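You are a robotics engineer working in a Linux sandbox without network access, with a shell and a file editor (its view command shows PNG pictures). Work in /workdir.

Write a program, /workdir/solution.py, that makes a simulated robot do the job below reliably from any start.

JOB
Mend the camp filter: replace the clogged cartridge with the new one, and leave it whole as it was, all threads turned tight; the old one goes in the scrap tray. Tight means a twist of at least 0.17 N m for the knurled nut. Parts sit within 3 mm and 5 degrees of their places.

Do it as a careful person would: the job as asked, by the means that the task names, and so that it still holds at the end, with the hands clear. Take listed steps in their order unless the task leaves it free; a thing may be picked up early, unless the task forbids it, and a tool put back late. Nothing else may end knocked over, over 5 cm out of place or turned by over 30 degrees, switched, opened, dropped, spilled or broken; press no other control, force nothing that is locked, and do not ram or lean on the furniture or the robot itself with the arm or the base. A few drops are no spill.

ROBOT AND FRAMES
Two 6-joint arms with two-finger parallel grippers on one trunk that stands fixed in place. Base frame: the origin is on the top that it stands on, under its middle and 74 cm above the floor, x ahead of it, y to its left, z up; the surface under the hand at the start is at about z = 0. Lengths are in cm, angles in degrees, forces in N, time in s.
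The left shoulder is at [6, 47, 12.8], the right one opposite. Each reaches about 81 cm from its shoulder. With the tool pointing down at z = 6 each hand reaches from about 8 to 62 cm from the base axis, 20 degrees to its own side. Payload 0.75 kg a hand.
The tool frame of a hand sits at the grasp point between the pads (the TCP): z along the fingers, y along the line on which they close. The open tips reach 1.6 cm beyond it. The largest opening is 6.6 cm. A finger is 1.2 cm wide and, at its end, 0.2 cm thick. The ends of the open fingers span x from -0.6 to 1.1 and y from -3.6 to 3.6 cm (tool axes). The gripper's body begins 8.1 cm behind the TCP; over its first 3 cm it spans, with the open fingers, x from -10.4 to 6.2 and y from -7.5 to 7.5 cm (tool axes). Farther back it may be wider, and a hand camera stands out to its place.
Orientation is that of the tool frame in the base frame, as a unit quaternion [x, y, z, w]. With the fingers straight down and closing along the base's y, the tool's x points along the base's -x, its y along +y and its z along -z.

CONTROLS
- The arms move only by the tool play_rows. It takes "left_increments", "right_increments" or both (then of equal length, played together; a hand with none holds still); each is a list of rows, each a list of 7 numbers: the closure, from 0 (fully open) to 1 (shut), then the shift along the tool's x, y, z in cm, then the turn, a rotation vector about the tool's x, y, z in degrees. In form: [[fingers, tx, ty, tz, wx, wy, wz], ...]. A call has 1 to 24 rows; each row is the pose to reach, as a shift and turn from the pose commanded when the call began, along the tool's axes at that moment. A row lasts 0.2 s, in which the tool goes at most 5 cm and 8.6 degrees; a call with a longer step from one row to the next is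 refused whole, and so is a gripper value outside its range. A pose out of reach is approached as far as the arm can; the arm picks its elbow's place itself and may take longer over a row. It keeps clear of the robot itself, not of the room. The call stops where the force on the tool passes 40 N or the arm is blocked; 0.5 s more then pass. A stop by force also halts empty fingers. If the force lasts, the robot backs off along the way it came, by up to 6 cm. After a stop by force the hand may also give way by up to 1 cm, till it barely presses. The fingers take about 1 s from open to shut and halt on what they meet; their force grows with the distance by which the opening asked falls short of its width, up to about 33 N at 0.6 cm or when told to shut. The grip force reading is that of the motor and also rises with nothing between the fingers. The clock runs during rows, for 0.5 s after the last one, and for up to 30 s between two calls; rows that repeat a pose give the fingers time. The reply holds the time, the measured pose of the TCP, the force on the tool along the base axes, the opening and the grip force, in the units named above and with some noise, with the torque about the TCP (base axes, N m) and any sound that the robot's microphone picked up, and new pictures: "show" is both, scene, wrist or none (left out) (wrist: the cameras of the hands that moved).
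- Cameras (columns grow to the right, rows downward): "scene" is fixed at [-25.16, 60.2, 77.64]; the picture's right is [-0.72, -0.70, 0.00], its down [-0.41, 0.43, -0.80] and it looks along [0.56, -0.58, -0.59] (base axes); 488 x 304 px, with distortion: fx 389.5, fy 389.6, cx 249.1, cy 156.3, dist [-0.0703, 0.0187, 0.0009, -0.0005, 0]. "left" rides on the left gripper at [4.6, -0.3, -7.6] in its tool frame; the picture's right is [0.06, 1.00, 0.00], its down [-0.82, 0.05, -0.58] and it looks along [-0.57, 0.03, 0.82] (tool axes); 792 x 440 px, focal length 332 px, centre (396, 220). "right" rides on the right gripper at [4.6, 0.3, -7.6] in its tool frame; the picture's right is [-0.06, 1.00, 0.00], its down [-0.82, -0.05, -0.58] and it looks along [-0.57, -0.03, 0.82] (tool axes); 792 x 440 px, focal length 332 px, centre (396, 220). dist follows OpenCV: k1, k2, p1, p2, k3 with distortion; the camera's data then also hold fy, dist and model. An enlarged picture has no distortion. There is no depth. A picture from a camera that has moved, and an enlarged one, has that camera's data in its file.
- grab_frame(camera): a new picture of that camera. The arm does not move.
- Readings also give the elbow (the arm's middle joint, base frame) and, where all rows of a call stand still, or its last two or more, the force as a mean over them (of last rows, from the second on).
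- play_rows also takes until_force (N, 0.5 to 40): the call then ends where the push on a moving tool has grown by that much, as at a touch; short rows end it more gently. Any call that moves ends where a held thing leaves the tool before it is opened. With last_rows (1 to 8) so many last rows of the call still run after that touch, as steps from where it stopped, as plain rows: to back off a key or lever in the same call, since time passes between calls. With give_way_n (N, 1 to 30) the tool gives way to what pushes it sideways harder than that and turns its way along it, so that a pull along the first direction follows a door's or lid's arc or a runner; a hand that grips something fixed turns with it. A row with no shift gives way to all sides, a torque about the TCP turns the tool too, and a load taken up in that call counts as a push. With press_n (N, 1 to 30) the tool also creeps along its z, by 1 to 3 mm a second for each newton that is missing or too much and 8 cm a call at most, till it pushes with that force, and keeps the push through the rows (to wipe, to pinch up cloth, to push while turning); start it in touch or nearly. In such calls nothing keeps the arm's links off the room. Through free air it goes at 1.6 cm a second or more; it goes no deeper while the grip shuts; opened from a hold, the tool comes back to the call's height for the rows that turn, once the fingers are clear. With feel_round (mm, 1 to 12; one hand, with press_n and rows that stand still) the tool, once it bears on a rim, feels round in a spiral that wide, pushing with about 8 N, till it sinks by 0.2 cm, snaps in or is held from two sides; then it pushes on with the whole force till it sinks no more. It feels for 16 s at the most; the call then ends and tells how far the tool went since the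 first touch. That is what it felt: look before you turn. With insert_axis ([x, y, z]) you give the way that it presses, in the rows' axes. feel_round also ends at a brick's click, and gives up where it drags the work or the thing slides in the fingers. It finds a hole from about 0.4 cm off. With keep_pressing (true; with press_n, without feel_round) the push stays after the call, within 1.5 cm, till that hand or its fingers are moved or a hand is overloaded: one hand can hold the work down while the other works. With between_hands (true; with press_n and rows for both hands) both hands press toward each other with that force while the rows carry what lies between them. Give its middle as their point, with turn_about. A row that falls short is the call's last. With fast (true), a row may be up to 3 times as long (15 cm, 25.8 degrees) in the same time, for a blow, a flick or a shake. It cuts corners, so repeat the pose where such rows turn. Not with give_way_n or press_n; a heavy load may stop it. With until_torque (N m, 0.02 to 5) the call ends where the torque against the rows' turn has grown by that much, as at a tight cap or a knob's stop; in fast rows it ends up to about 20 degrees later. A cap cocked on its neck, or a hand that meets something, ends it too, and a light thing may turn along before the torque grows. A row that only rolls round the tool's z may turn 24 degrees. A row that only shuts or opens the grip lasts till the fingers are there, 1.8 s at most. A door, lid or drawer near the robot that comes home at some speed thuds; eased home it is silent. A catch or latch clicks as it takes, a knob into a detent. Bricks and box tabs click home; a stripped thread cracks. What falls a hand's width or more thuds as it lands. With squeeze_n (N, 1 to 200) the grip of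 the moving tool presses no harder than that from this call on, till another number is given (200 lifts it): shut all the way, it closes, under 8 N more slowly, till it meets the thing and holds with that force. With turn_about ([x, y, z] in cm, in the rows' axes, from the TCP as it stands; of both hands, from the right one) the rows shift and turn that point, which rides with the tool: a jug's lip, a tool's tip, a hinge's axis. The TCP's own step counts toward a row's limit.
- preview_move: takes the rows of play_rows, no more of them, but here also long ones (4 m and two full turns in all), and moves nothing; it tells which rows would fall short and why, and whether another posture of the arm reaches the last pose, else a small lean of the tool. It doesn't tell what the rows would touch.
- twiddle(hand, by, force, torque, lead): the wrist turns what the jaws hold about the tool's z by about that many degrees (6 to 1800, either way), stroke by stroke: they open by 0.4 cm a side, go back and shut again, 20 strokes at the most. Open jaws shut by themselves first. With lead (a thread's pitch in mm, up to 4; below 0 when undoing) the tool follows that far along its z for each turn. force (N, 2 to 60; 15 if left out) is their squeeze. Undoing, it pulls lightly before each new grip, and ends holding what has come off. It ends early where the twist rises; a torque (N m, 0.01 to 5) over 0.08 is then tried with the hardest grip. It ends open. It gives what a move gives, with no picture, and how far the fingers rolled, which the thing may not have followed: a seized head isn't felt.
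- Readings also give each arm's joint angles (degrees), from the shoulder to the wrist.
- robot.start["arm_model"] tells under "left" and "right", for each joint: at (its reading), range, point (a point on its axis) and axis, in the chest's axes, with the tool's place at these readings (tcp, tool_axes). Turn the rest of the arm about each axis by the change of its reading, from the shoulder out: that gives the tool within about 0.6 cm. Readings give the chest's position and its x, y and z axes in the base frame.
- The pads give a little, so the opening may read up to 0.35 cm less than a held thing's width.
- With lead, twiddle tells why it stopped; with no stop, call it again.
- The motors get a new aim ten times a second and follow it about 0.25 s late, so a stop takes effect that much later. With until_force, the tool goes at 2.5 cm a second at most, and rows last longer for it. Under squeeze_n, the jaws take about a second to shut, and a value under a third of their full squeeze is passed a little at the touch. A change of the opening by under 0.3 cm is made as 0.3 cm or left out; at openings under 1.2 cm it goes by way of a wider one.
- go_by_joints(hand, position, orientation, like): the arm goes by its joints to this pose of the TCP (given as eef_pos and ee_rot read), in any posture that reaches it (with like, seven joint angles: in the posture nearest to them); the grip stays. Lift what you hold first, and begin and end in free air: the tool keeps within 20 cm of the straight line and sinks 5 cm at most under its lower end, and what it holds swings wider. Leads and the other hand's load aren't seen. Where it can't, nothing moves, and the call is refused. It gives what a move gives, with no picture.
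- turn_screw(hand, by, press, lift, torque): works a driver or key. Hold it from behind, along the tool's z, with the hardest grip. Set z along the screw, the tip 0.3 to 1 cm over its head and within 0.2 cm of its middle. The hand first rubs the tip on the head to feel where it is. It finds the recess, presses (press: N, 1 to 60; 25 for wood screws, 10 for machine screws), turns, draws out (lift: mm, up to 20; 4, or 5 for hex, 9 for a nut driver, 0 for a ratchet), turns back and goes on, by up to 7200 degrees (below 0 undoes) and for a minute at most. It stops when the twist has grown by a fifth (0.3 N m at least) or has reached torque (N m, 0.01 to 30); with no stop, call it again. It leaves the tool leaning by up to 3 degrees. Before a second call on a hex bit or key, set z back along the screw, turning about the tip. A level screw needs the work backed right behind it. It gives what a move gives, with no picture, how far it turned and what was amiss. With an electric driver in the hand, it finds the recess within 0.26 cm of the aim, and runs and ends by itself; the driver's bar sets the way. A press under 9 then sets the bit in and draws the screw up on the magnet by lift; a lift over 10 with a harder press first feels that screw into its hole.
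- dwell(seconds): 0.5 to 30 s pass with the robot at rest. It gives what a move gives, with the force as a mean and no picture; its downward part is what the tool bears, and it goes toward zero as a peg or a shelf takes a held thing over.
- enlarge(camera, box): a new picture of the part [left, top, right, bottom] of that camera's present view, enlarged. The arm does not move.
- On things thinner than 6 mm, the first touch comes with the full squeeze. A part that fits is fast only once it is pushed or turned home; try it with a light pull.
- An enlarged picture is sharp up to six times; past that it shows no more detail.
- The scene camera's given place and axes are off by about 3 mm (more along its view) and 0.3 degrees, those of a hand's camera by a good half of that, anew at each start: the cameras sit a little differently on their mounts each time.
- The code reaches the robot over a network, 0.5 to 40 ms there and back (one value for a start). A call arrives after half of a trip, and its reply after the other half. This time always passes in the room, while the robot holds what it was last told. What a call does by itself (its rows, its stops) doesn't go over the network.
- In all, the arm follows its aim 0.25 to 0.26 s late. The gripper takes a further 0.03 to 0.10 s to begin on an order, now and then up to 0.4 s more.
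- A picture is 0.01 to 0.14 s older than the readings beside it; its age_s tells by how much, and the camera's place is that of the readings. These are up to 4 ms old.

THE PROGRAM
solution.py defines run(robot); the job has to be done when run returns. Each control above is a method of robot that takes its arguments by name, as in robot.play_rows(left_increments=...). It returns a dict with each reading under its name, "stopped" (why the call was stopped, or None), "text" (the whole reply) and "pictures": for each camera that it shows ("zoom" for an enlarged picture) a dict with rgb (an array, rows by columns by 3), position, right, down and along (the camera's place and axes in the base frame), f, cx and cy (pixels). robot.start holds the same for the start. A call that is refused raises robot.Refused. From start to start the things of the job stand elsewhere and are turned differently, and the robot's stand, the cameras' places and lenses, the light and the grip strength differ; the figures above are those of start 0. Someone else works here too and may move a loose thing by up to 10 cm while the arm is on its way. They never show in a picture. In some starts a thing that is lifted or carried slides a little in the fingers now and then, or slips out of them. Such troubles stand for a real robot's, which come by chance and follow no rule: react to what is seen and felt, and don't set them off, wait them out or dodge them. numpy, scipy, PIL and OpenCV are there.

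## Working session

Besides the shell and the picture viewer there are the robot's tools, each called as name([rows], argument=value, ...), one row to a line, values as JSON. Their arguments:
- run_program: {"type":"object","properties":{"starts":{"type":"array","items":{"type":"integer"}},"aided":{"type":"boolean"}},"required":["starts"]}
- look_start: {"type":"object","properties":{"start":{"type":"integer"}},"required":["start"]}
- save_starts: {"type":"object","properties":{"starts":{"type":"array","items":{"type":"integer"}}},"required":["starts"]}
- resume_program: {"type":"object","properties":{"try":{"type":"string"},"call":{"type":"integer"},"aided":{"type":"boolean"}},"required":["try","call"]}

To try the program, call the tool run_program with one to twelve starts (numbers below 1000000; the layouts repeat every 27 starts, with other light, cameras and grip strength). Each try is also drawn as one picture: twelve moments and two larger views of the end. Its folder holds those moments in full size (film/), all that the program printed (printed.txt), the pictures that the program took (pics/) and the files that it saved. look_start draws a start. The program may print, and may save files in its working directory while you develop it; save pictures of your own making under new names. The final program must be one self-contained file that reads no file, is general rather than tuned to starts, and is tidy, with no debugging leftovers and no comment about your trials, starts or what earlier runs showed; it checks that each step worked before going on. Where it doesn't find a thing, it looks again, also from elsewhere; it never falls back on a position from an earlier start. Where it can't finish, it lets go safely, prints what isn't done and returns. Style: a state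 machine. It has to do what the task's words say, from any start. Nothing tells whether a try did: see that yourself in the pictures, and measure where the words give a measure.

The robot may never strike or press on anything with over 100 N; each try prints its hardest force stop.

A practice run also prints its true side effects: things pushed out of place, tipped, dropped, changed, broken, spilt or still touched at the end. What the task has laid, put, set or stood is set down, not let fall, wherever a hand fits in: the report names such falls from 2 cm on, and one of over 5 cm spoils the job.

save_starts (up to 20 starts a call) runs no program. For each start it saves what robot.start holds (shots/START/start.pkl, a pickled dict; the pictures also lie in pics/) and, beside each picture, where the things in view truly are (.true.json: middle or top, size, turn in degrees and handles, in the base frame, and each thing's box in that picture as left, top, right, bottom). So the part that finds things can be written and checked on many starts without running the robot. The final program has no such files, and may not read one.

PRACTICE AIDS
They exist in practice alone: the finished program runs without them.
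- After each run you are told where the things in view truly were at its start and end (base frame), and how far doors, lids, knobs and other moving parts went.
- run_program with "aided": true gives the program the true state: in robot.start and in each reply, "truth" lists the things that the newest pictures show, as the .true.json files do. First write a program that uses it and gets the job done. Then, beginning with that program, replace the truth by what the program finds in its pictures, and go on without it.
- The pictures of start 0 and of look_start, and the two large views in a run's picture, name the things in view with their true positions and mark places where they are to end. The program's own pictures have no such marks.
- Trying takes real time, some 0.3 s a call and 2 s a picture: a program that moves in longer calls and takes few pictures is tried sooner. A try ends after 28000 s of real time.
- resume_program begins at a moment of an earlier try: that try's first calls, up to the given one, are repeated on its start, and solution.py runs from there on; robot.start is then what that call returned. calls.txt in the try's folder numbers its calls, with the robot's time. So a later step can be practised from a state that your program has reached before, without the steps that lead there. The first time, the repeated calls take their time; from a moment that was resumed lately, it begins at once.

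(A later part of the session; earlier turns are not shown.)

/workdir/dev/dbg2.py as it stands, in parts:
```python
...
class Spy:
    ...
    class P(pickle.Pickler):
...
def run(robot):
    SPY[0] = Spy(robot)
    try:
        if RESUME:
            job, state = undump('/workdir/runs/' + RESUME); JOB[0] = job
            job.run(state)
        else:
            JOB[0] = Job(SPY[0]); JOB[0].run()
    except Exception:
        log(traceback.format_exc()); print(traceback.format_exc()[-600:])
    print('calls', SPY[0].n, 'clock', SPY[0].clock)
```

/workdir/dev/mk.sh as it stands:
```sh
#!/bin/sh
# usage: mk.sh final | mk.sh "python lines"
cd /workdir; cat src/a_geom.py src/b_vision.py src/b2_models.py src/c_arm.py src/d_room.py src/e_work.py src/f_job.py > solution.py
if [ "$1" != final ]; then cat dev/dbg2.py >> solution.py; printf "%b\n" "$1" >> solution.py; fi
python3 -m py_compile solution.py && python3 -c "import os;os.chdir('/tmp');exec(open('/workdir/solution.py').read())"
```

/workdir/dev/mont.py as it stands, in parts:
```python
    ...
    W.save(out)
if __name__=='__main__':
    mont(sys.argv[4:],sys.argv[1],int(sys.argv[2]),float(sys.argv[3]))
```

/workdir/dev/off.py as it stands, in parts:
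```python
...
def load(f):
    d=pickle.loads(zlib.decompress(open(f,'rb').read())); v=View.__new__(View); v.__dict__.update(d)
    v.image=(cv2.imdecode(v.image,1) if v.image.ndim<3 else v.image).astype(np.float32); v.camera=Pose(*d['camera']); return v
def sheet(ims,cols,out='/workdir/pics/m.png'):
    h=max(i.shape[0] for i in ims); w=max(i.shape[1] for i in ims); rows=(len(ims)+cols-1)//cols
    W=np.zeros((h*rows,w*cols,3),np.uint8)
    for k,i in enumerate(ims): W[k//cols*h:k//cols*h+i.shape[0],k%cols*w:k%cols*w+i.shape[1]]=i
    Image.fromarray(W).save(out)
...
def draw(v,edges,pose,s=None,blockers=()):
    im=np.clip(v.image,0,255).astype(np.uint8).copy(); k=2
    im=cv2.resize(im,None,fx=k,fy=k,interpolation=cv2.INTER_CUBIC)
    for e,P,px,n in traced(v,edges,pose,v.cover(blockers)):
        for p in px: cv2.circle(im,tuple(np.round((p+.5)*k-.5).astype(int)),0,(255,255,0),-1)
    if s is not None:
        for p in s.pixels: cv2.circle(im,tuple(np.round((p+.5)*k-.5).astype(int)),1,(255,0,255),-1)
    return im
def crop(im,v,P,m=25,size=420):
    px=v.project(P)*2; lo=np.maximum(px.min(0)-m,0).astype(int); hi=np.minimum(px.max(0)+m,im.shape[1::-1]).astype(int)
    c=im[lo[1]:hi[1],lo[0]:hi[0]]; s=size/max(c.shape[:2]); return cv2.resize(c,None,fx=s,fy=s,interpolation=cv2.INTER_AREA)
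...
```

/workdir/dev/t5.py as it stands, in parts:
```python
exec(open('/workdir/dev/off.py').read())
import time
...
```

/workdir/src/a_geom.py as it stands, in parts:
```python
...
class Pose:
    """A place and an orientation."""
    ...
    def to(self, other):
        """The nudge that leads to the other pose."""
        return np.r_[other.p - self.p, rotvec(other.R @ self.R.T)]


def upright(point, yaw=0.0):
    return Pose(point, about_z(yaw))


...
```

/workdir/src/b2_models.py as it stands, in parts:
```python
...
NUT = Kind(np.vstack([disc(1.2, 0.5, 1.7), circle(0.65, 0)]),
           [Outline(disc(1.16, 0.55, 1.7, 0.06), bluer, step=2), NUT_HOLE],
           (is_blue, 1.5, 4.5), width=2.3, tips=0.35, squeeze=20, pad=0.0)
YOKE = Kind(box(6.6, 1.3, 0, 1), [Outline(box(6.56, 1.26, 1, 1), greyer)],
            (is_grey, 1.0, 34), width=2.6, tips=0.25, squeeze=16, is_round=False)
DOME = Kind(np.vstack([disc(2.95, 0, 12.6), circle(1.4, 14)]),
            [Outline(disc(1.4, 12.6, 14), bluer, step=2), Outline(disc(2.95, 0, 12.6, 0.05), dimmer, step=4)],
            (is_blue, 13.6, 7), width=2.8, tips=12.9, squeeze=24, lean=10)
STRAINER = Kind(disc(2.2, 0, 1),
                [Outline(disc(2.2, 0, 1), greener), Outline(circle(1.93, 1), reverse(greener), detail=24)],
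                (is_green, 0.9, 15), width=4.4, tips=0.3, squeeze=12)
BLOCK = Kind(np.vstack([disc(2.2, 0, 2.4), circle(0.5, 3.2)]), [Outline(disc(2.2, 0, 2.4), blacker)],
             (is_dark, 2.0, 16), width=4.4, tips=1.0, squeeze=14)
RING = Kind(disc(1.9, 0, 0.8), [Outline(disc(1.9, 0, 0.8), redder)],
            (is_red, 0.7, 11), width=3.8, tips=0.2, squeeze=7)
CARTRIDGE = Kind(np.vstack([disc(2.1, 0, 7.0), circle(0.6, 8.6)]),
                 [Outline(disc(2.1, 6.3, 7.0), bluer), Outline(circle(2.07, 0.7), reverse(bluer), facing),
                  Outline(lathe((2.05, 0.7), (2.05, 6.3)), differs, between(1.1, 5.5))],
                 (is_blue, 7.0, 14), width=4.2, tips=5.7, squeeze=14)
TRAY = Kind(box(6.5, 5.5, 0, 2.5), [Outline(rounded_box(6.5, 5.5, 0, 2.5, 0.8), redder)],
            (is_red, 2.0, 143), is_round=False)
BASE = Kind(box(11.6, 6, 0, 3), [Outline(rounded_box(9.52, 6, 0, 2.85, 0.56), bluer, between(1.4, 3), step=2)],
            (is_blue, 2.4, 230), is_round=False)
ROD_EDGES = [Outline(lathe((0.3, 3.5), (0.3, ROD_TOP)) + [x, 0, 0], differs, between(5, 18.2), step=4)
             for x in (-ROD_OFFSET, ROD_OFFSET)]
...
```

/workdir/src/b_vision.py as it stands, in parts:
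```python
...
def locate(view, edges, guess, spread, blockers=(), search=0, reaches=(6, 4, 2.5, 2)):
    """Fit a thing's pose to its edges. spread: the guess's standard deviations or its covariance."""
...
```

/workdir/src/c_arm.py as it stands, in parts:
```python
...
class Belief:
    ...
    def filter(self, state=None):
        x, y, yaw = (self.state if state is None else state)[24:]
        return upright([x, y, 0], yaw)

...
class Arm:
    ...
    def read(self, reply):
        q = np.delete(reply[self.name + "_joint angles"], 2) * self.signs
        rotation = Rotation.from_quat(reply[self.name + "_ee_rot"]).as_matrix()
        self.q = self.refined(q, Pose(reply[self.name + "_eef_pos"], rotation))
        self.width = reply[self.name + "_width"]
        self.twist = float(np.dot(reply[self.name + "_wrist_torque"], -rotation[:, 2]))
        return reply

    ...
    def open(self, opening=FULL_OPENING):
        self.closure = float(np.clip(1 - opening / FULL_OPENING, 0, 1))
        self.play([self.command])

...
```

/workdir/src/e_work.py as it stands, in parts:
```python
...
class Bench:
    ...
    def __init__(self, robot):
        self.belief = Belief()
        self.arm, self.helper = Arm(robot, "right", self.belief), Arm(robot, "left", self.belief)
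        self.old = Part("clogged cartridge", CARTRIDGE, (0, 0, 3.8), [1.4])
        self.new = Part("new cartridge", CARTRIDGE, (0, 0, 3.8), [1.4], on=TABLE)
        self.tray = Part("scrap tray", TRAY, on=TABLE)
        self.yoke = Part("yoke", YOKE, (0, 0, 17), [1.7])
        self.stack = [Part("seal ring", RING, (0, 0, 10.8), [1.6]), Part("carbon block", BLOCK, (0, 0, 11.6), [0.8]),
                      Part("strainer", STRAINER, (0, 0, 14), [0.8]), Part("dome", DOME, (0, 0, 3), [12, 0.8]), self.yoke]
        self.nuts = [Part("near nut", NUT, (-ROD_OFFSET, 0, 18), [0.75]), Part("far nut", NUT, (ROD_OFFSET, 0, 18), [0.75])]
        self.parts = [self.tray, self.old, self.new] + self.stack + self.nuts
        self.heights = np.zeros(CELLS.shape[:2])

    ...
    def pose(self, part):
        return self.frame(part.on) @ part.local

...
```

```bash
cd /workdir; sed -i "s/print(traceback.format_exc()\[-600:\])/print(traceback.format_exc().split('\\\\n')[-2])/" dev/dbg2.py; grep -n "format_exc" dev/dbg2.py; sed 's/ tilt 0 \[.*//; s/ short .*//' runs/019_start0/log.txt | cut -c1-170 | grep -v "^ \|Trace" | sed -n '15,85p'
```

```text
113:        log(traceback.format_exc()); print(traceback.format_exc().split('\n')[-2])
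[48 52s] == STATE draw_near 09:31:43
[48 52s] slide P[ 23.07 -10.25   0.  ]
[48 52s] == STATE take_apart 09:31:43
[48 52s] unscrew near nut
[52 58s]  filter r True 170/1.00 F [ 23.11 -10.18] 89.1 err [ 1.11 -0.18] -0.9
[55 60s]  filter r True 185/0.98 F [ 23.11 -10.17] 89.1 err [ 1.11 -0.17] -0.9
[57 62s]  filter r True 92/1.00 F [ 22.99 -10.22] 89.0 err [ 0.99 -0.22] -1.0
[59 64s]  filter r True 200/1.00 F [ 23.   -10.18] 89.0 err [ 1.   -0.18] -1.0
[61 66s]  filter r True 119/0.95 F [ 23.04 -10.18] 89.1 err [ 1.04 -0.18] -0.9
[63 67s]  filter r True 105/1.00 F [ 23.05 -10.17] 89.1 err [ 1.05 -0.17] -0.9
[65 69s]  settled [-0.01  0.02  0.01] [0.05 0.07 0.09]
[66 70s]  shut 2.32 18.1 F [5.8, 13.5, 5.9]
[67 74s]  roll -300 q6 -148.1 lag -0.8 twist -0.03 2.32 F [6.2, 13.7, 3.3]
[71 79s]  filter r True 117/1.00 F [ 23.05 -10.2 ] 89.0 err [ 1.05 -0.2 ] -1.0
[77 84s]  settled [ 0.02 -0.04 -0.17] [-0.26 -0.03 -0.13]
[78 86s]  shut 2.17 18.3 F [0.1, 4.5, 2.5]
[79 89s]  roll -300 q6 -148.4 lag -0.5 twist -0.04 2.17 F [-0.2, 2.1, 3.0]
[83 94s]  filter r True 113/1.00 F [ 23.05 -10.19] 88.8 err [ 1.05 -0.19] -1.2
[89 98s]  settled [ 0.05 -0.04 -0.23] [0.03 0.18 0.03]
[90 100s]  shut 2.28 17.2 F [-1.4, 2.6, 3.0]
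[91 103s]  roll -300 q6 -148.5 lag -0.7 twist -0.04 2.28 F [-0.4, -0.9, -0.7]
[95 109s]  filter r True 114/0.95 F [ 23.07 -10.21] 89.0 err [ 1.07 -0.21] -1.0
[96 110s]  settled [-0.    0.02 -0.01] [ 0.13  0.18 -0.07]
[97 112s]  shut 2.28 17.5 F [1.9, 6.3, -0.5]
[98 115s]  roll -300 q6 -147.4 lag -1.0 twist -0.02 2.28 F [0.1, -0.8, -8.6]
[102 121s]  filter r True 118/0.94 F [ 23.07 -10.26] 88.6 err [ 1.07 -0.16] -1.4
[108 126s]  settled [ 0.01 -0.03  0.09] [-0.22  0.1  -0.02]
[109 127s]  shut 2.17 18.0 F [1.9, -0.9, 0.3]
[110 130s]  roll -300 q6 -148.2 lag -0.9 twist -0.03 2.17 F [-1.1, -2.7, 0.2]
[114 135s]  filter r True 125/0.95 F [ 23.1  -10.22] 88.5 err [ 1.1  -0.12] -1.5
[118 139s]  settled [ 0.02  0.01 -0.08] [-0.01 -0.02  0.15]
[119 140s]  shut 2.32 18.4 F [0.9, 1.5, -0.3]
[120 143s]  roll -300 q6 -148.3 lag -0.6 twist -0.05 2.32 F [-0.2, 0.3, 0.0]
[124 149s]  filter r True 122/0.94 F [ 23.12 -10.19] 88.5 err [ 1.12 -0.09] -1.5
[128 152s]  settled [0.06 0.07 0.03] [ 0.38 -0.01 -0.05]
[129 153s]  shut 2.2 19.4 F [0.0, 3.4, 1.6]
[130 157s]  roll -300 q6 -148.2 lag -0.9 twist -0.04 2.17 F [0.1, 0.1, 1.0]
[134 162s]  filter r True 131/1.00 F [ 23.16 -10.16] 88.3 err [ 1.16 -0.06] -1.7
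[135 163s]  settled [-0.01 -0.    0.03] [ 0.14 -0.05 -0.03]
[136 165s]  shut 2.24 18.1 F [-4.8, -10.9, 0.8]
[137 168s]  roll -300 q6 -148.1 lag -0.6 twist -0.01 2.24 F [-4.7, -9.2, -0.5]
[138 170s]  nod -0.50 -> -0.39 z 20.89 F [0.9, 3.4, -4.7]
[141 172s]  sees near nut True 102/0.78 [ 0.2  -0.01  1.64] tilt [-2.66 -1.76] true [22.0, -15.4, 21.8] tilt 1 err [ 1.34 -0.05  0.32]
[141 172s]  sees near nut True 89/0.68 [ 0.1  -0.01  1.71] tilt [-0.42  0.06] true [22.0, -15.4, 21.8] tilt 1 err [ 1.28 -0.08  0.25]
[141 172s] set_down r near nut [ 39.72 -18.74   0.  ] 0.00
[145 181s]  sees near nut True 128/0.98 [0.17 0.01 1.64] tilt [ 0.4  -1.19] true [39.1, -18.4, 4.3] tilt 1 err [ 0.71 -0.26  0.16]
[145 181s]  sees near nut True 125/0.95 [ 0.15 -0.01  1.64] tilt [-0.23 -0.3 ] true [39.1, -18.4, 4.3] tilt 1 err [ 0.72 -0.27  0.16]
[147 184s]  nod 0.35 -> 0.12 z 1.80 F [-8.6, -7.6, 4.3]
[151 188s]  sees near nut True 139/0.84 [ 39.74 -18.76   0.25] tilt [ 0. -0.] true [39.1, -18.5, 0.9] tilt 0 err [ 0.64 -0.26  0.2 ]
[151 188s] == STATE take_apart 09:35:28
[151 188s] unscrew far nut
[156 196s]  filter r True 69/1.00 F [ 23.12 -10.25] 88.8 err [ 1.12 -0.15] -1.2
[159 198s]  filter r True 67/1.00 F [ 23.12 -10.25] 88.8 err [ 1.12 -0.15] -1.2
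[161 200s]  filter r True 199/0.94 F [ 23.14 -10.27] 89.0 err [ 1.14 -0.17] -1.0
[163 202s]  filter r True 72/1.00 F [ 23.14 -10.26] 89.0 err [ 1.14 -0.16] -1.0
[165 204s]  filter r True 102/0.91 F [ 23.18 -10.13] 89.0 err [ 1.18 -0.03] -1.0
[167 205s]  filter r True 174/0.99 F [ 23.21 -10.12] 89.0 err [ 1.21 -0.02] -1.0
[173 210s]  settled [ 0.1  -0.01  0.18] [ 0.53 -0.39 -0.37]
[174 211s]  shut 2.24 17.4 F [-3.5, -6.7, -1.6]
[175 215s]  roll -300 q6 -147.9 lag -0.6 twist -0.04 2.17 F [-0.1, -0.1, -0.1]
[179 220s]  filter r True 174/0.99 F [ 23.2 -10.1] 88.6 err [1.2 0. ] -1.4
[184 224s]  settled [-0.01 -0.19 -0.04] [-0.68  0.21  0.04]
[185 225s]  shut 2.24 18.3 F [-4.5, -10.5, -4.5]
[186 229s]  roll -300 q6 -148.6 lag -0.5 twist -0.08 2.2 F [4.2, 14.1, 9.2]
[190 234s]  filter r True 170/0.99 F [ 23.22 -10.06] 88.6 err [1.22 0.04] -1.4
[194 237s]  settled [-0.   -0.01 -0.09] [-0.01  0.01 -0.  ]
[195 238s]  shut 2.32 18.3 F [-2.2, -3.6, -1.2]
[196 242s]  roll -300 q6 -148.7 lag -0.3 twist 0.02 2.32 F [0.6, 5.3, 1.2]
[200 247s]  filter r True 172/0.99 F [ 23.23 -10.09] 88.6 err [1.23 0.01] -1.4
[204 250s]  settled [0.04 0.07 0.14] [ 0.24 -0.36  0.25]
[205 251s]  shut 2.2 17.2 F [-6.1, -9.9, -4.9]
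```

```bash
cd /workdir; sed 's/ tilt 0 \[.*//; s/ short .*//' runs/019_start0/log.txt | cut -c1-170 | grep -v "^ \|Trace" | sed -n '100,200p' | grep -v "roll\|STATE"; grep -o "short.*" runs/019_start0/log.txt | head -22; for s in 20 4; do echo --- $s; sed 's/ tilt 0 \[.*//; s/ short .*//' runs/019_start$s/log.txt | cut -c1-170 | grep -v "^ \|Trace" | sed -n '14,60p'; done
```

```text
[245 305s]  settled [-0.   -0.02  0.16] [-0.12 -0.02  0.08]
[246 306s]  shut 2.28 18.1 F [0.7, 3.8, 0.7]
[248 311s]  nod -0.50 -> -0.39 z 21.11 F [2.7, 6.4, -2.7]
[251 313s]  sees far nut True 85/0.64 [ 0.25 -0.02  1.82] tilt [-0.96 -2.89] true [22.0, -4.9, 21.7] tilt 1 err [1.53 0.1  0.24]
[251 313s]  sees far nut True 79/0.59 [0.16 0.01 1.89] tilt [ 0.26 -0.2 ] true [22.0, -4.9, 21.7] tilt 1 err [1.49 0.05 0.17]
[251 313s] set_down r far nut [ 38.9  -32.38   0.  ] 44.00
[255 324s]  sees far nut True 122/0.92 [0.21 0.03 1.85] tilt [ 1.24 -0.35] true [38.3, -31.9, 4.3] tilt 1 err [ 0.68 -0.45  0.27]
[255 324s]  sees far nut True 118/0.88 [ 0.19 -0.    1.85] tilt [-0.14 -0.03] true [38.3, -31.9, 4.3] tilt 1 err [ 0.69 -0.46  0.27]
[257 328s]  nod 0.35 -> 0.08 z 2.08 F [-4.5, -1.8, 7.5]
[261 331s]  sees far nut True 139/0.86 [ 38.82 -32.46   0.35] tilt [0. 0.] true [38.1, -32.0, 0.9] tilt 0 err [ 0.72 -0.46  0.3 ]
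[261 331s] take r yoke
[261 331s]  close_on r yoke 88.79 None
[266 338s]   filter r True 131/1.00 F [ 23.25 -10.07] 88.8 err [1.25 0.03] -1.2
[266 338s]   sees yoke True 174/0.82 [-0.3   0.1  17.13] tilt [-0.   -0.01] true [22.0, -10.1, 17.5] tilt 0 err [ 1.15 -0.26  0.13] yaw err -1.2
[268 340s]   filter r True 120/1.00 F [ 23.24 -10.07] 88.8 err [1.24 0.03] -1.2
[268 340s]   sees yoke True 201/0.84 [-0.27  0.09 17.07] tilt [-0.   -0.03] true [22.0, -10.1, 17.5] tilt 0 err [ 1.14 -0.24  0.07] yaw err -1.2
[274 344s]   settled [-0.   -0.01  0.01] [-0.06  0.1   0.25]
[275 346s]   shut 2.55 14.2 F [-0.5, 0.2, 0.1]
[277 349s] set_down r yoke [ 36.01 -47.02   0.  ] 0.00
[280 354s]  sees yoke True 189/0.95 [ 0.18 -0.01  1.91] tilt [-0.74  0.34] true [35.5, -46.8, 3.9] tilt 0 err [ 0.45 -0.3  -0.01] yaw err -0.3
[280 354s]  sees yoke True 167/0.84 [ 0.08 -0.    1.86] tilt [ 0.54 -0.02] true [35.5, -46.8, 3.9] tilt 0 err [ 0.56 -0.3   0.04] yaw err -0.3
[282 357s]  nod 0.35 -> 0.21 z 1.91 F [-3.4, 1.3, 5.1]
[283 358s]  nod 0.35 -> 0.01 z 1.90 F [-9.6, 0.5, 7.8]
[287 362s]  sees yoke True 190/0.90 [ 36.08 -47.14  -0.1 ] tilt [-0.01  0.  ] true [35.3, -46.8, 0.5] tilt 0 err [ 0.78 -0.34 -0.1 ] yaw err -0.2
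[287 362s] take r dome
[287 362s]  close_on r dome 58.82 None
[292 370s]   filter r True 148/0.94 F [ 23.02 -10.13] 88.6 err [ 1.02 -0.03] -1.4
[292 370s]   sees dome True 136/0.53 [0.   0.01 2.78] tilt [ 0.02 -0.  ] true [22.0, -10.1, 10.0] tilt 0 err [ 1.01 -0.02 -0.22]
[294 372s]   filter r True 173/0.90 F [ 23.01 -10.13] 88.5 err [ 1.01 -0.03] -1.5
[294 372s]   sees dome True 170/0.61 [-0.01  0.01  2.86] tilt [ 0.03 -0.  ] true [22.0, -10.1, 10.0] tilt 0 err [ 1.   -0.04 -0.14]
[296 374s]   settled [-0.02 -0.01 -0.07] [ 0.01 -0.02 -0.05]
[297 376s]   shut 2.7 19.2 F [-0.3, 4.9, 0.4]
[299 381s] set_down r dome [ 48.31 -59.15   0.  ] -16.00
[302 388s]  sees dome True 167/0.80 [ 2.09 -0.02 14.26] tilt [-0.06  0.03] true [47.8, -58.9, 10.4] tilt 0 err [ 0.55 -0.41 -0.2 ]
[302 388s]  sees dome True 158/0.76 [ 2.16 -0.01 14.31] tilt [ 0.33 -0.13] true [47.8, -58.9, 10.4] tilt 0 err [ 0.54 -0.41 -0.25]
[304 390s]  nod 0.35 -> 0.34 z 14.32 F [-8.9, 2.7, -1.0]
[305 391s]  nod 0.35 -> 0.05 z 14.27 F [-10.3, 3.0, 2.0]
[309 395s]  sees dome True 144/0.56 [ 48.37 -59.13  -0.26] tilt [0.02 0.  ] true [47.8, -58.7, 7.0] tilt 0 err [ 0.57 -0.43 -0.26]
[309 395s] take r strainer
[309 395s]  close_on r strainer 58.52 None
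[314 404s]   filter r True 249/0.94 F [ 23.02 -10.14] 88.6 err [ 1.02 -0.04] -1.4
[314 404s]   sees strainer True 250/0.97 [-0.01 -0.01 13.92] tilt [0. 0.] true [22.1, -10.1, 14.5] tilt 0 err [ 0.93 -0.05 -0.08]
[316 406s]   filter r True 250/0.93 F [ 23.03 -10.14] 88.6 err [ 1.03 -0.04] -1.4
[316 406s]   sees strainer True 291/0.99 [-0.01 -0.01 13.92] tilt [0.01 0.01] true [22.1, -10.1, 14.5] tilt 0 err [ 0.94 -0.05 -0.08]
[320 409s]   settled [-0.05 -0.    0.04] [ 0.07  0.22 -0.13]
[321 411s]   shut 4.33 9.4 F [1.9, 3.6, 0.7]
[323 414s] set_down r strainer [ 49.05 -37.87   0.  ] 12.00
[327 420s]  sees strainer True 238/0.97 [ 0.09 -0.02  1.94] tilt [0.09 0.13] true [48.4, -37.5, 4.2] tilt 0 err [ 0.79 -0.45 -0.12]
[327 420s]  sees strainer True 239/0.97 [ 0.09 -0.02  1.94] tilt [-0.03  0.18] true [48.4, -37.5, 4.2] tilt 0 err [ 0.79 -0.45 -0.13]
[329 423s]  nod 0.35 -> 0.29 z 1.96 F [-4.9, -0.5, 2.9]
[330 424s]  nod 0.35 -> 0.20 z 1.76 F [-8.0, -0.2, 4.5]
[331 425s]  nod 0.35 -> 0.01 z 1.75 F [-1.5, 0.1, 8.6]
[335 429s]  sees strainer True 256/0.99 [ 48.97 -37.97  -0.2 ] tilt [0. 0.] true [48.2, -37.6, 0.5] tilt 0 err [ 0.77 -0.37 -0.2 ]
[335 429s] take r carbon block
[335 429s]  close_on r carbon block 58.64 None
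[340 437s]   filter r True 282/0.92 F [ 23.02 -10.12] 88.6 err [ 1.02 -0.02] -1.4
[340 437s]   sees carbon block True 116/0.82 [-0.03 -0.01 11.43] tilt [0. 0.] true [22.0, -10.1, 13.2] tilt 0 err [ 1.03 -0.05 -0.17]
[342 439s]   filter r True 289/0.91 F [ 23.02 -10.11] 88.6 err [ 1.02 -0.01] -1.4
[342 439s]   sees carbon block True 140/0.81 [-0.04 -0.01 11.45] tilt [0.01 0.01] true [22.0, -10.1, 13.2] tilt 0 err [ 1.03 -0.05 -0.15]
[349 444s]   settled [-0.01  0.06 -0.12] [0.05 0.17 0.12]
[350 446s]   shut 4.33 13.1 F [-0.3, -2.4, -0.2]
[352 449s] set_down r carbon block [ 33.42 -59.22   0.  ] -44.00
[355 455s]  sees carbon block True 128/0.99 [ 0.06 -0.02  2.45] tilt [-0.36  0.39] true [33.1, -59.0, 5.4] tilt 1 err [ 0.64 -0.27 -0.06]
[355 455s]  sees carbon block True 127/1.00 [ 0.06 -0.02  2.45] tilt [-0.37 -0.08] true [33.1, -59.0, 5.4] tilt 1 err [ 0.64 -0.28 -0.06]
[357 458s]  nod 0.35 -> 0.29 z 2.43 F [-3.8, 1.3, 2.9]
[358 459s]  nod 0.35 -> 0.09 z 2.34 F [-8.3, 3.8, 5.2]
[362 463s]  sees carbon block True 138/0.96 [ 33.48 -59.18  -0.12] tilt [ 0. -0.] true [32.8, -58.9, 1.6] tilt 0 err [ 0.68 -0.28 -0.12]
[362 463s] take r seal ring
[362 463s]  close_on r seal ring 58.65 None
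[367 472s]   filter r True 365/0.91 F [ 23.01 -10.11] 88.7 err [ 1.01 -0.01] -1.3
[367 472s]   sees seal ring False 0/0.00 [ 0.   0.  10.8] tilt [0. 0.] true [21.9, -10.1, 11.2] tilt 0 err [ 1.11 -0.01  0.  ]
<run_path>.Trouble: the seal ring is not under the hand

short [-0.06 -0.1  -0.27 -0.07  0.19  0.03]
short [-0.06  0.04 -0.07 -0.05  0.1   0.04]
short [-0.06  0.26 -0.16 -0.04  0.15 -0.15]
short [-0.06  0.25 -0.15  0.03  0.15 -0.15]
short [-0.01  0.28 -0.02 -0.09  0.1  -0.23]
short [-0.01  0.28 -0.02 -0.07  0.1  -0.3 ]
short [-0.01  0.28 -0.16  0.02  0.1  -0.3 ]
short [-0.01  0.28 -0.2   0.02  0.18 -0.3 ]
short [ 0.07  0.16 -0.12  0.12 -0.01 -0.32]
short [ 0.1   0.16 -0.09  0.06 -0.1  -0.22]
short [ 0.05  0.16 -0.1   0.06 -0.09 -0.36]
short [ 0.05  0.16 -0.09 -0.01 -0.04 -0.36]
short [ 0.05  0.16 -0.09 -0.01  0.04 -0.45]
short [ 0.04  0.16 -0.01 -0.01  0.05 -0.45]
short [ 0.04  0.16 -0.01 -0.01  0.05 -0.35]
short [ 0.01  0.16 -0.   -0.01  0.   -0.35]
short [ 0.06 -0.09 -0.13 -0.06 -0.01 -0.19]
short [-0.03  0.09 -0.31  0.07 -0.05 -0.11]
short [ 0.03 -0.08  0.03  0.14 -0.15  0.06]
short [ 0.04  0.17  0.06  0.34  0.02 -0.01]
--- 20
[48 52s] == STATE make_room 09:31:44
[48 52s] take r new cartridge
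[48 52s]  find r new cartridge
[50 55s]   sees new cartridge True 70/0.78 [ 48.3  -18.08  -0.05] tilt [-0.01 -0.01] true [48.8, -18.1, 4.3] tilt 0 err [-0.5   0.02 -0.05]
[50 55s]  close_on r new cartridge 124.36 0.00
[54 61s]   sees new cartridge True 157/0.78 [ 48.49 -18.44   0.59] tilt [-0.01 -0.01] true [48.8, -18.1, 4.3] tilt 0 err [-0.31 -0.34  0.59]
[56 63s]   sees new cartridge True 147/0.63 [ 48.5  -18.48   0.57] tilt [-0.   -0.02] true [48.8, -18.1, 4.3] tilt 0 err [-0.3  -0.38  0.57]
[61 67s]   settled [ 0.01 -0.02  0.11] [-0.08 -0.13 -0.18]
[62 68s]   shut 4.08 11.2 F [-1.1, -0.5, -0.6]
[64 72s] set_down r new cartridge [ 17.12 -12.76   0.  ] 72.00
[67 78s]  sees new cartridge True 116/0.63 [0.29 0.04 7.46] tilt [0.32 0.06] true [17.2, -12.0, 7.7] tilt 3 err [-0.06 -0.89  0.09]
[67 78s]  sees new cartridge True 115/0.62 [0.3  0.   7.45] tilt [0.01 0.28] true [17.2, -12.0, 7.7] tilt 3 err [-0.05 -0.89  0.09]
[69 81s]  nod 0.35 -> 0.04 z 7.67 F [-3.5, -9.9, 5.1]
[73 84s]  sees new cartridge True 133/0.73 [ 17.29 -12.56   0.09] tilt [ 0. -0.] true [17.4, -11.8, 4.3] tilt 0 err [-0.11 -0.76  0.09]
[73 84s] == STATE draw_near 09:32:14
[73 84s] slide P[ 36.13 -11.79   0.  ]
[73 84s]  close_on r yoke 89.24 24
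[78 91s]   filter r False 18/0.40 F [36.35  4.7 ] 89.2 err [-0.65 -0.3 ] -0.8
[78 91s]   filter r False 41/0.25 F [36.35  4.7 ] 89.2 err [-0.65 -0.3 ] -0.8
<run_path>.Trouble: the filter is not where it was

--- 4
[48 51s] == STATE make_room 09:31:45
[48 51s] take r new cartridge
[48 51s]  find r new cartridge
[50 54s]   sees new cartridge True 66/0.74 [ 14.94 -12.96  -0.24] tilt [ 0. -0.] true [15.3, -13.3, 4.3] tilt 0 err [-0.36  0.34 -0.24]
[50 54s]  close_on r new cartridge 10.29 0.00
[54 60s]   sees new cartridge True 150/0.80 [ 15.05 -13.01  -0.07] tilt [-0.  0.] true [15.3, -13.3, 4.3] tilt 0 err [-0.25  0.29 -0.07]
[56 62s]   sees new cartridge True 166/0.74 [ 15.07 -13.01  -0.03] tilt [0.   0.01] true [15.3, -13.3, 4.3] tilt 0 err [-0.23  0.29 -0.03]
[60 65s]   settled [-0.01 -0.09 -0.04] [-0.26 -0.02 -0.02]
[61 67s]   shut 4.09 11.2 F [0.8, -0.6, 0.3]
[63 70s] set_down r new cartridge [ 41.61 -21.13   0.  ] 36.00
[66 76s]  sees new cartridge True 149/0.83 [0.08 0.   7.28] tilt [-0.84 -0.68] true [41.8, -21.9, 7.7] tilt 0 err [-0.04  0.9   0.21]
[66 76s]  sees new cartridge True 128/0.72 [ 0.22 -0.01  7.24] tilt [-0.05 -0.01] true [41.8, -21.9, 7.7] tilt 0 err [-0.08  0.87  0.25]
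[68 78s]  nod 0.35 -> 0.01 z 7.48 F [-1.1, -0.8, 6.5]
[72 82s]  sees new cartridge True 153/0.82 [ 41.58 -21.11   0.19] tilt [-0.01 -0.  ] true [41.7, -22.0, 4.3] tilt 0 err [-0.12  0.89  0.19]
[72 82s] == STATE draw_near 09:32:13
[72 82s] slide P[21.6  -4.55  0.  ]
[72 82s]  close_on r yoke 90.64 6
[77 89s]   filter r True 113/1.00 F [21.47  5.46] 90.6 err [-0.53  0.46] 0.6
[77 89s]   sees yoke True 145/0.69 [-0.01 -0.03 17.  ] tilt [ 0.   -0.01] true [22.0, 5.0, 17.5] tilt 0 err [-0.5   0.46 -0.  ] yaw err 0.9
[79 91s]   filter r True 116/1.00 F [21.46  5.46] 90.6 err [-0.54  0.46] 0.6
[79 91s]   sees yoke True 152/0.68 [-0.01 -0.02 17.  ] tilt [ 0.   -0.01] true [22.0, 5.0, 17.5] tilt 0 err [-0.52  0.45 -0.  ] yaw err 0.9
[83 94s]   settled [-0.03 -0.01  0.58] [ 0.43 -0.37  0.09]
[84 96s]   shut 2.55 14.5 F [2.3, 8.2, 4.6]
[90 105s]  filter r False 33/0.21 F [21.68 -3.54] 90.6 err [-1.22 -7.84] 6.6
[90 105s]  filter r False 34/0.21 F [21.68 -3.54] 90.6 err [-1.22 -7.84] 6.6
<run_path>.Trouble: the filter is not where it was
```

```bash
cd /workdir; cat > dev/ov.py <<'E'
exec(open('/workdir/dev/off.py').read())
# usage: ov.py cols size run:call:part ...   (draws the stored pose refitted)
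K={'new cartridge':CARTRIDGE,'clogged cartridge':CARTRIDGE,'near nut':NUT,'far nut':NUT,'yoke':YOKE,'dome':DOME,'strainer':STRAINER,'carbon block':BLOCK,'seal ring':RING,'scrap tray':TRAY}
def vload(run,n): return load(glob.glob('/workdir/runs/%s/v%04d_*.pkl'%(run,int(n)))[0])
if __name__=='__main__':
  ims=[]; size=int(sys.argv[2])
  for a in sys.argv[3:]:
    run,n,part=a.split(':'); v=vload(run,n)
    if part=='F':
        F=upright([*v.filter[:2],0],v.filter[2]); bl=[Pose(p,R)(K[k].body) for k,(on,p,R) in v.parts.items() if K[k] not in (NUT,TRAY)]
        im=draw(v,BASE.edges+ROD_EDGES,F,None,bl); im=cv2.resize(im,None,fx=size/792,fy=size/792,interpolation=cv2.INTER_AREA)
    elif part=='-': im=cv2.resize(np.clip(v.image,0,255).astype(np.uint8),None,fx=size/396,fy=size/396,interpolation=cv2.INTER_AREA)
    else:
        k=next(k for k in K if part in k); on,p,R=v.parts[k]; P=Pose(p,R)
        s=locate(v,K[k].edges,P,[.5,.5,.5,3,3,3],search=16); print(a,P.to(s.pose),s.matched,round(s.share,2))
        im=crop(draw(v,K[k].edges,s.pose,s),v,s.pose(K[k].body),size=size)
    cv2.putText(im,a,(4,14),0,.45,(255,0,255),1); ims.append(im)
  sheet(ims,int(sys.argv[1]))
E
python3 dev/ov.py 4 480 019_start20:54:new 019_start20:56:new 019_start20:67:new 019_start4:66:new 019_start0:145:near 019_start0:141:near 019_start0:302:dome 019_start0:294:dome; cp pics/m.png pics/m1.png;  python3 dev/ov.py 2 400 019_start20:78:F 019_start4:79:F 019_start4:90:F 019_start0:156:F; sed -n '78,92p' runs/019_start4/calls.txt | cut -c1-250
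```

```text
019_start20:54:new [ 0.12 -0.28  0.63  0.72  0.62 -0.5 ] 165 0.83
019_start20:56:new [-0.08  0.06 -0.02  1.06  0.98 -0.11] 166 0.72
019_start20:67:new [-0.03 -0.09 -0.05  0.43  0.19  0.03] 116 0.63
019_start4:66:new [ 0.13  0.08 -0.03  0.71 -0.83 -0.77] 135 0.76
019_start0:145:near [-0.08  0.02  0.07  0.79  0.74 -0.38] 129 0.98
019_start0:141:near [ 0.16  0.11  0.29  1.81 -2.24  0.14] 101 0.77
019_start0:302:dome [ 0.07 -0.07  0.04 -0.16 -0.28 -1.62] 160 0.77
019_start0:294:dome [-0.06 -0.23  0.07 -1.08  0.28  3.28] 164 0.59
78 90.8 s play_rows
79 90.8 s grab_frame
80 91.8 s play_rows
81 92.5 s play_rows
82 93.2 s play_rows
83 93.9 s play_rows
84 95.5 s play_rows
85 99.6 s play_rows
86 100.3 s play_rows
87 101.4 s play_rows
88 103.2 s play_rows
89 104.7 s play_rows
90 104.7 s grab_frame
```

View /workdir/pics/m1.png

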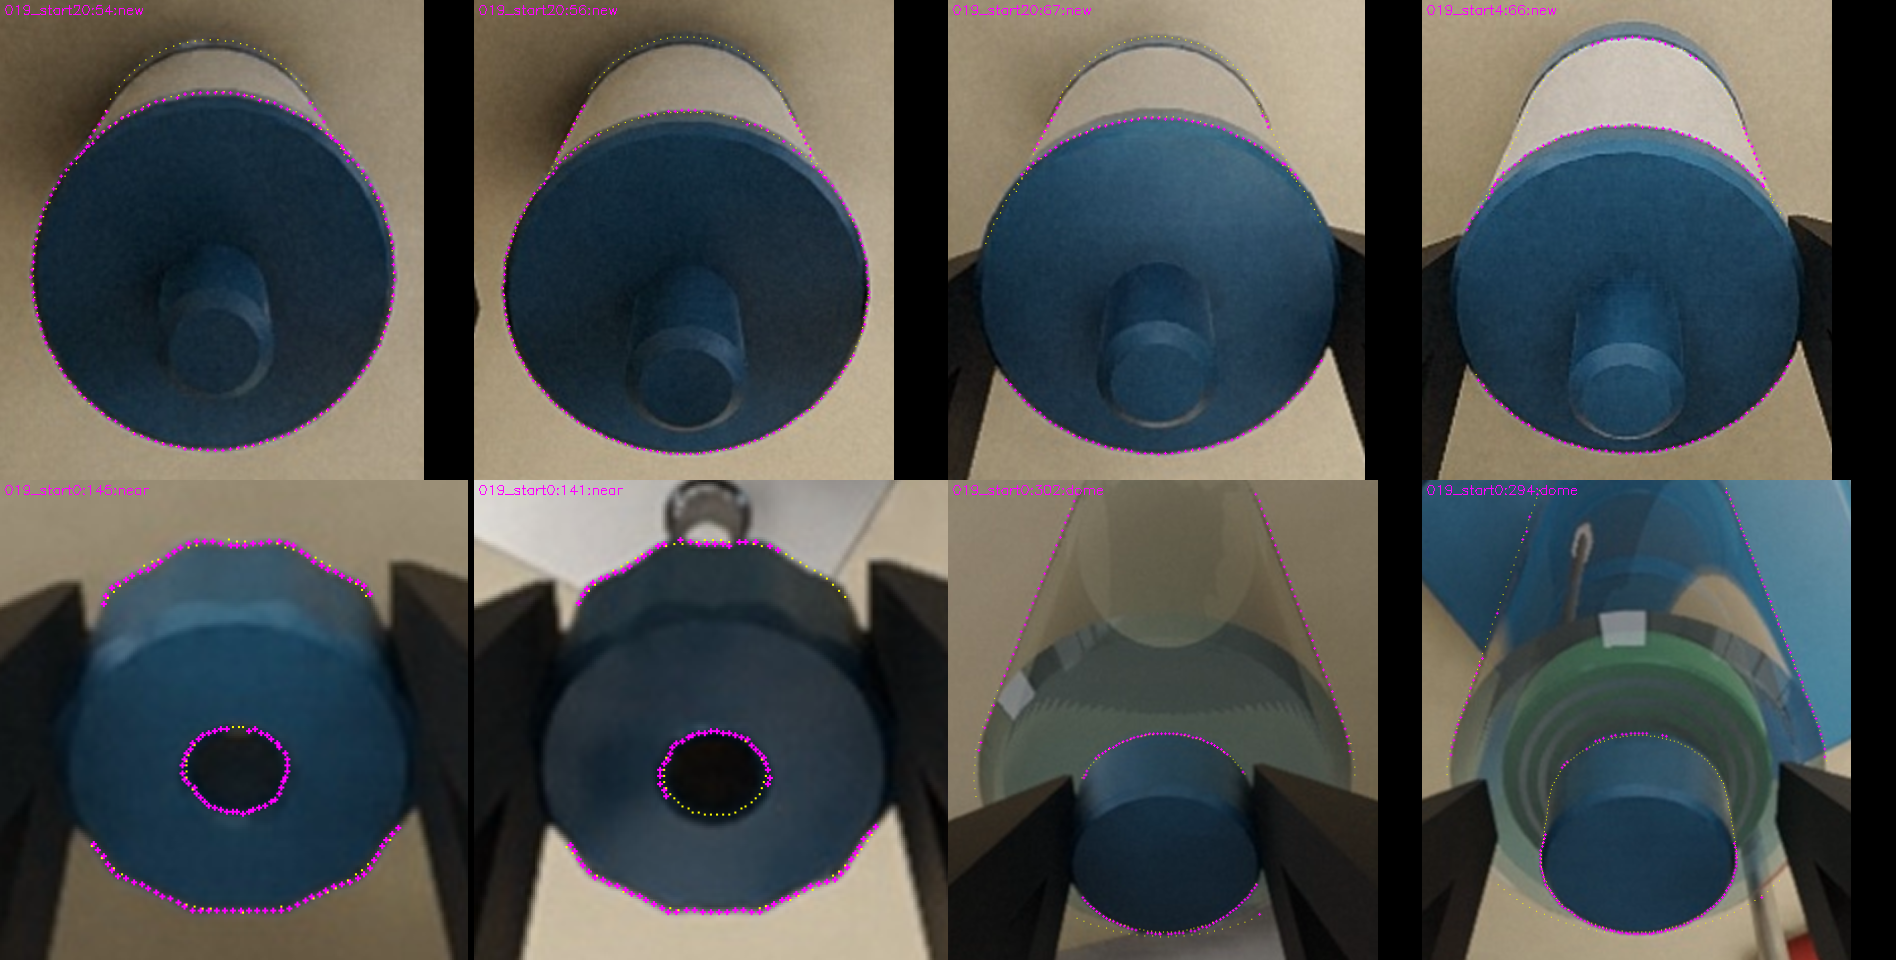

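View /workdir/pics/m.png

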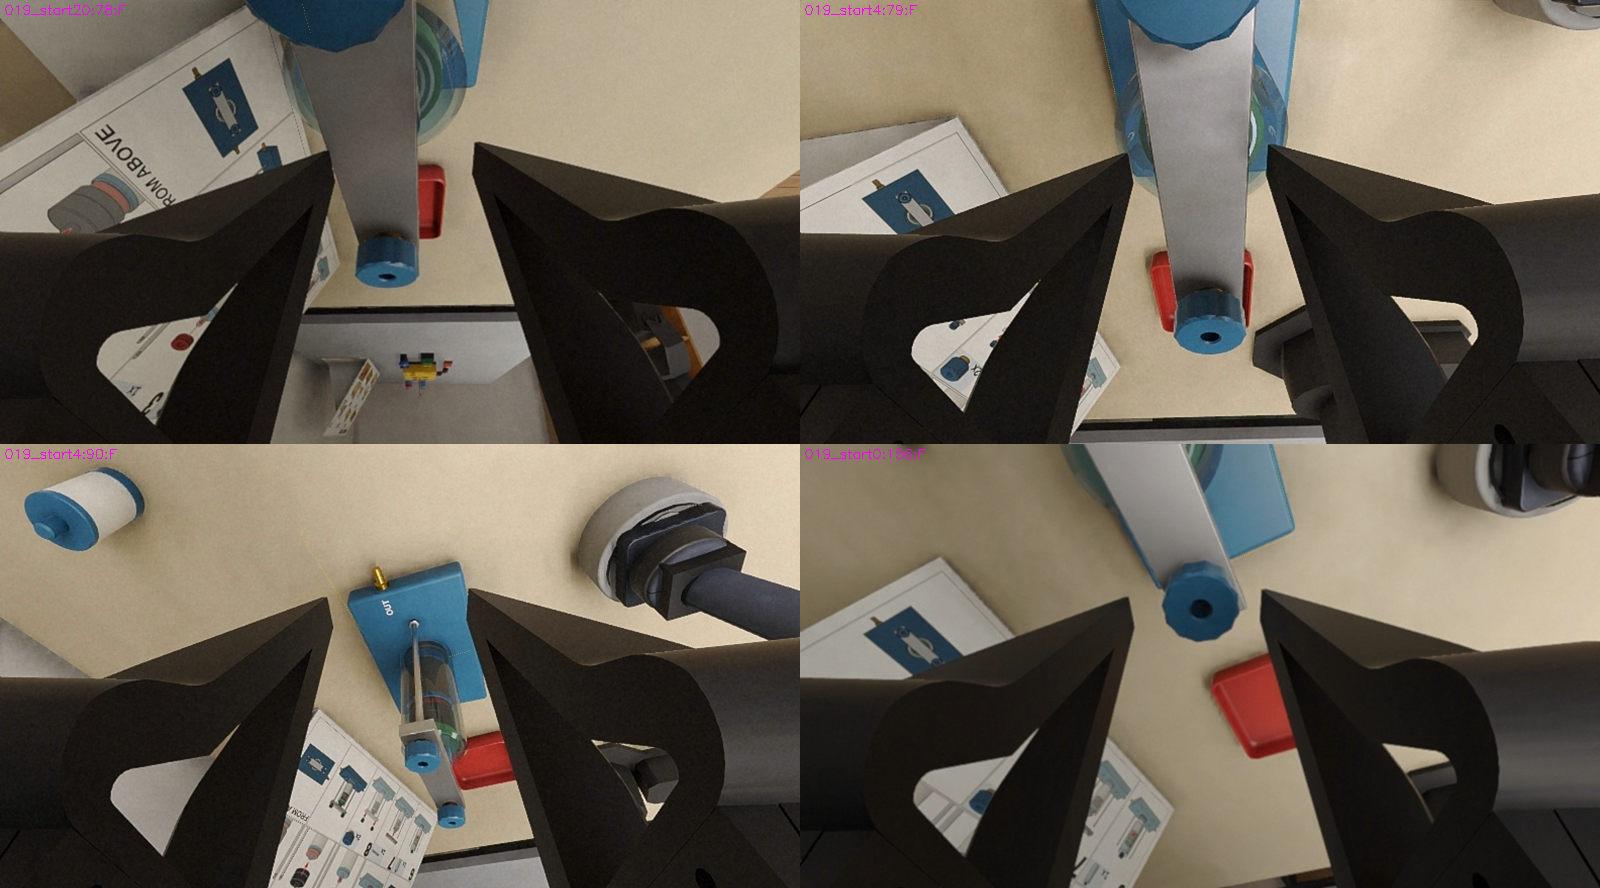

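```bash
cd /workdir; ls runs/019_start4/*.pk; dev/mk.sh "
def run(robot):
    SPY[0]=Spy(robot); job,state=undump('/workdir/runs/019_start4/s0072_draw_near.pk'); JOB[0]=job; a=job.arm
    g=job.belief.filter().raised(17)@YOKE.grasp(6); a.open(4.1); a.travel(g.raised(2))
    a.move(g,speed=.6)
    for k in range(3):
        log('q',a.q,'want',a.reach(g)-a.q,'lag',a.q-a.command,a.pose().to(g),F(a)); a.follow([a.reach(g)])
    a.look(); a.move(g.raised(5)); a.sweep(a.out(40,44,22)); a.relax(); q0=a.q.copy(); c0=a.command.copy()
    st=np.array([.05,.3,.12,.08,.08,.08]); k=0
    for d in [1]*10+[-1]*16+[1]*14:
        k+=d; a.play([c0+st*k]); log('ramp',k,(a.q-q0)/st,'lag',a.q-a.command)
    rng=np.random.default_rng(0)
    for i in range(24):
        d=rng.choice([-1,1],6)*rng.choice([.1,.2,.4],6)*[1,0,0,1,1,1]; q=a.q.copy(); a.shortfall*=0; a.follow([q+d]); log('step',d,'err',a.q-q-d)
"
```

```text
runs/019_start4/s0000_survey.pk
runs/019_start4/s0048_make_room.pk
runs/019_start4/s0072_draw_near.pk
```

resume_program(try="runs/019_start4", call=72, aided=true)

```text
start 4: the program ran to its end; ended at 144 s after 76 calls; force stops 0; side effects: none; picture: runs/020_start4/film.png
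truly, at the start (base frame, cm): new cartridge middle [15.3, -13.3, 4.3], turned -98.0 degrees; carbon block middle [22.0, 5.0, 13.2], turned -90.0 degrees; strainer disc middle [22.0, 5.0, 14.5], turned -90.0 degrees; filter dome middle [22.0, 5.0, 10.0], turned -90.0 degrees; yoke bar middle [22.0, 5.0, 17.5], turned -90.0 degrees; knurled nut middle [22.0, 10.2, 18.8], turned -90.0 degrees; knurled nut middle [22.0, -0.2, 18.8], turned -90.0 degrees; clogged cartridge middle [22.0, 5.0, 8.1], turned -90.0 degrees; scrap top [23.0, 32.0, 0.4], turned -90.0 degrees; filter leaflet middle [48.8, 31.4, 13.3], turned -84.0 degrees; scrap tray middle [23.0, 32.0, 1.3], turned -90.0 degrees; filter base middle [22.0, 5.0, 9.4], turned -90.0 degrees
truly, at the end (base frame, cm): new cartridge middle [41.7, -22.0, 4.3], turned -72.0 degrees; carbon block middle [22.0, 5.0, 13.2], turned -90.0 degrees; strainer disc middle [22.0, 5.0, 14.5], turned -90.0 degrees; filter dome middle [22.0, 5.0, 10.0], turned -90.0 degrees; yoke bar middle [22.0, 5.0, 17.5], turned -90.0 degrees; knurled nut middle [22.0, 10.2, 18.8], turned -90.0 degrees; knurled nut middle [22.0, -0.2, 18.8], turned -90.0 degrees; clogged cartridge middle [22.0, 5.0, 8.1], turned -90.0 degrees; scrap top [23.0, 32.0, 0.4], turned -90.0 degrees; filter leaflet middle [48.8, 31.4, 13.3], turned -84.0 degrees; filter base middle [22.0, 5.0, 9.4], turned -90.0 degrees; scrap tray middle [23.0, 32.0, 1.3], turned -90.0 degrees
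```

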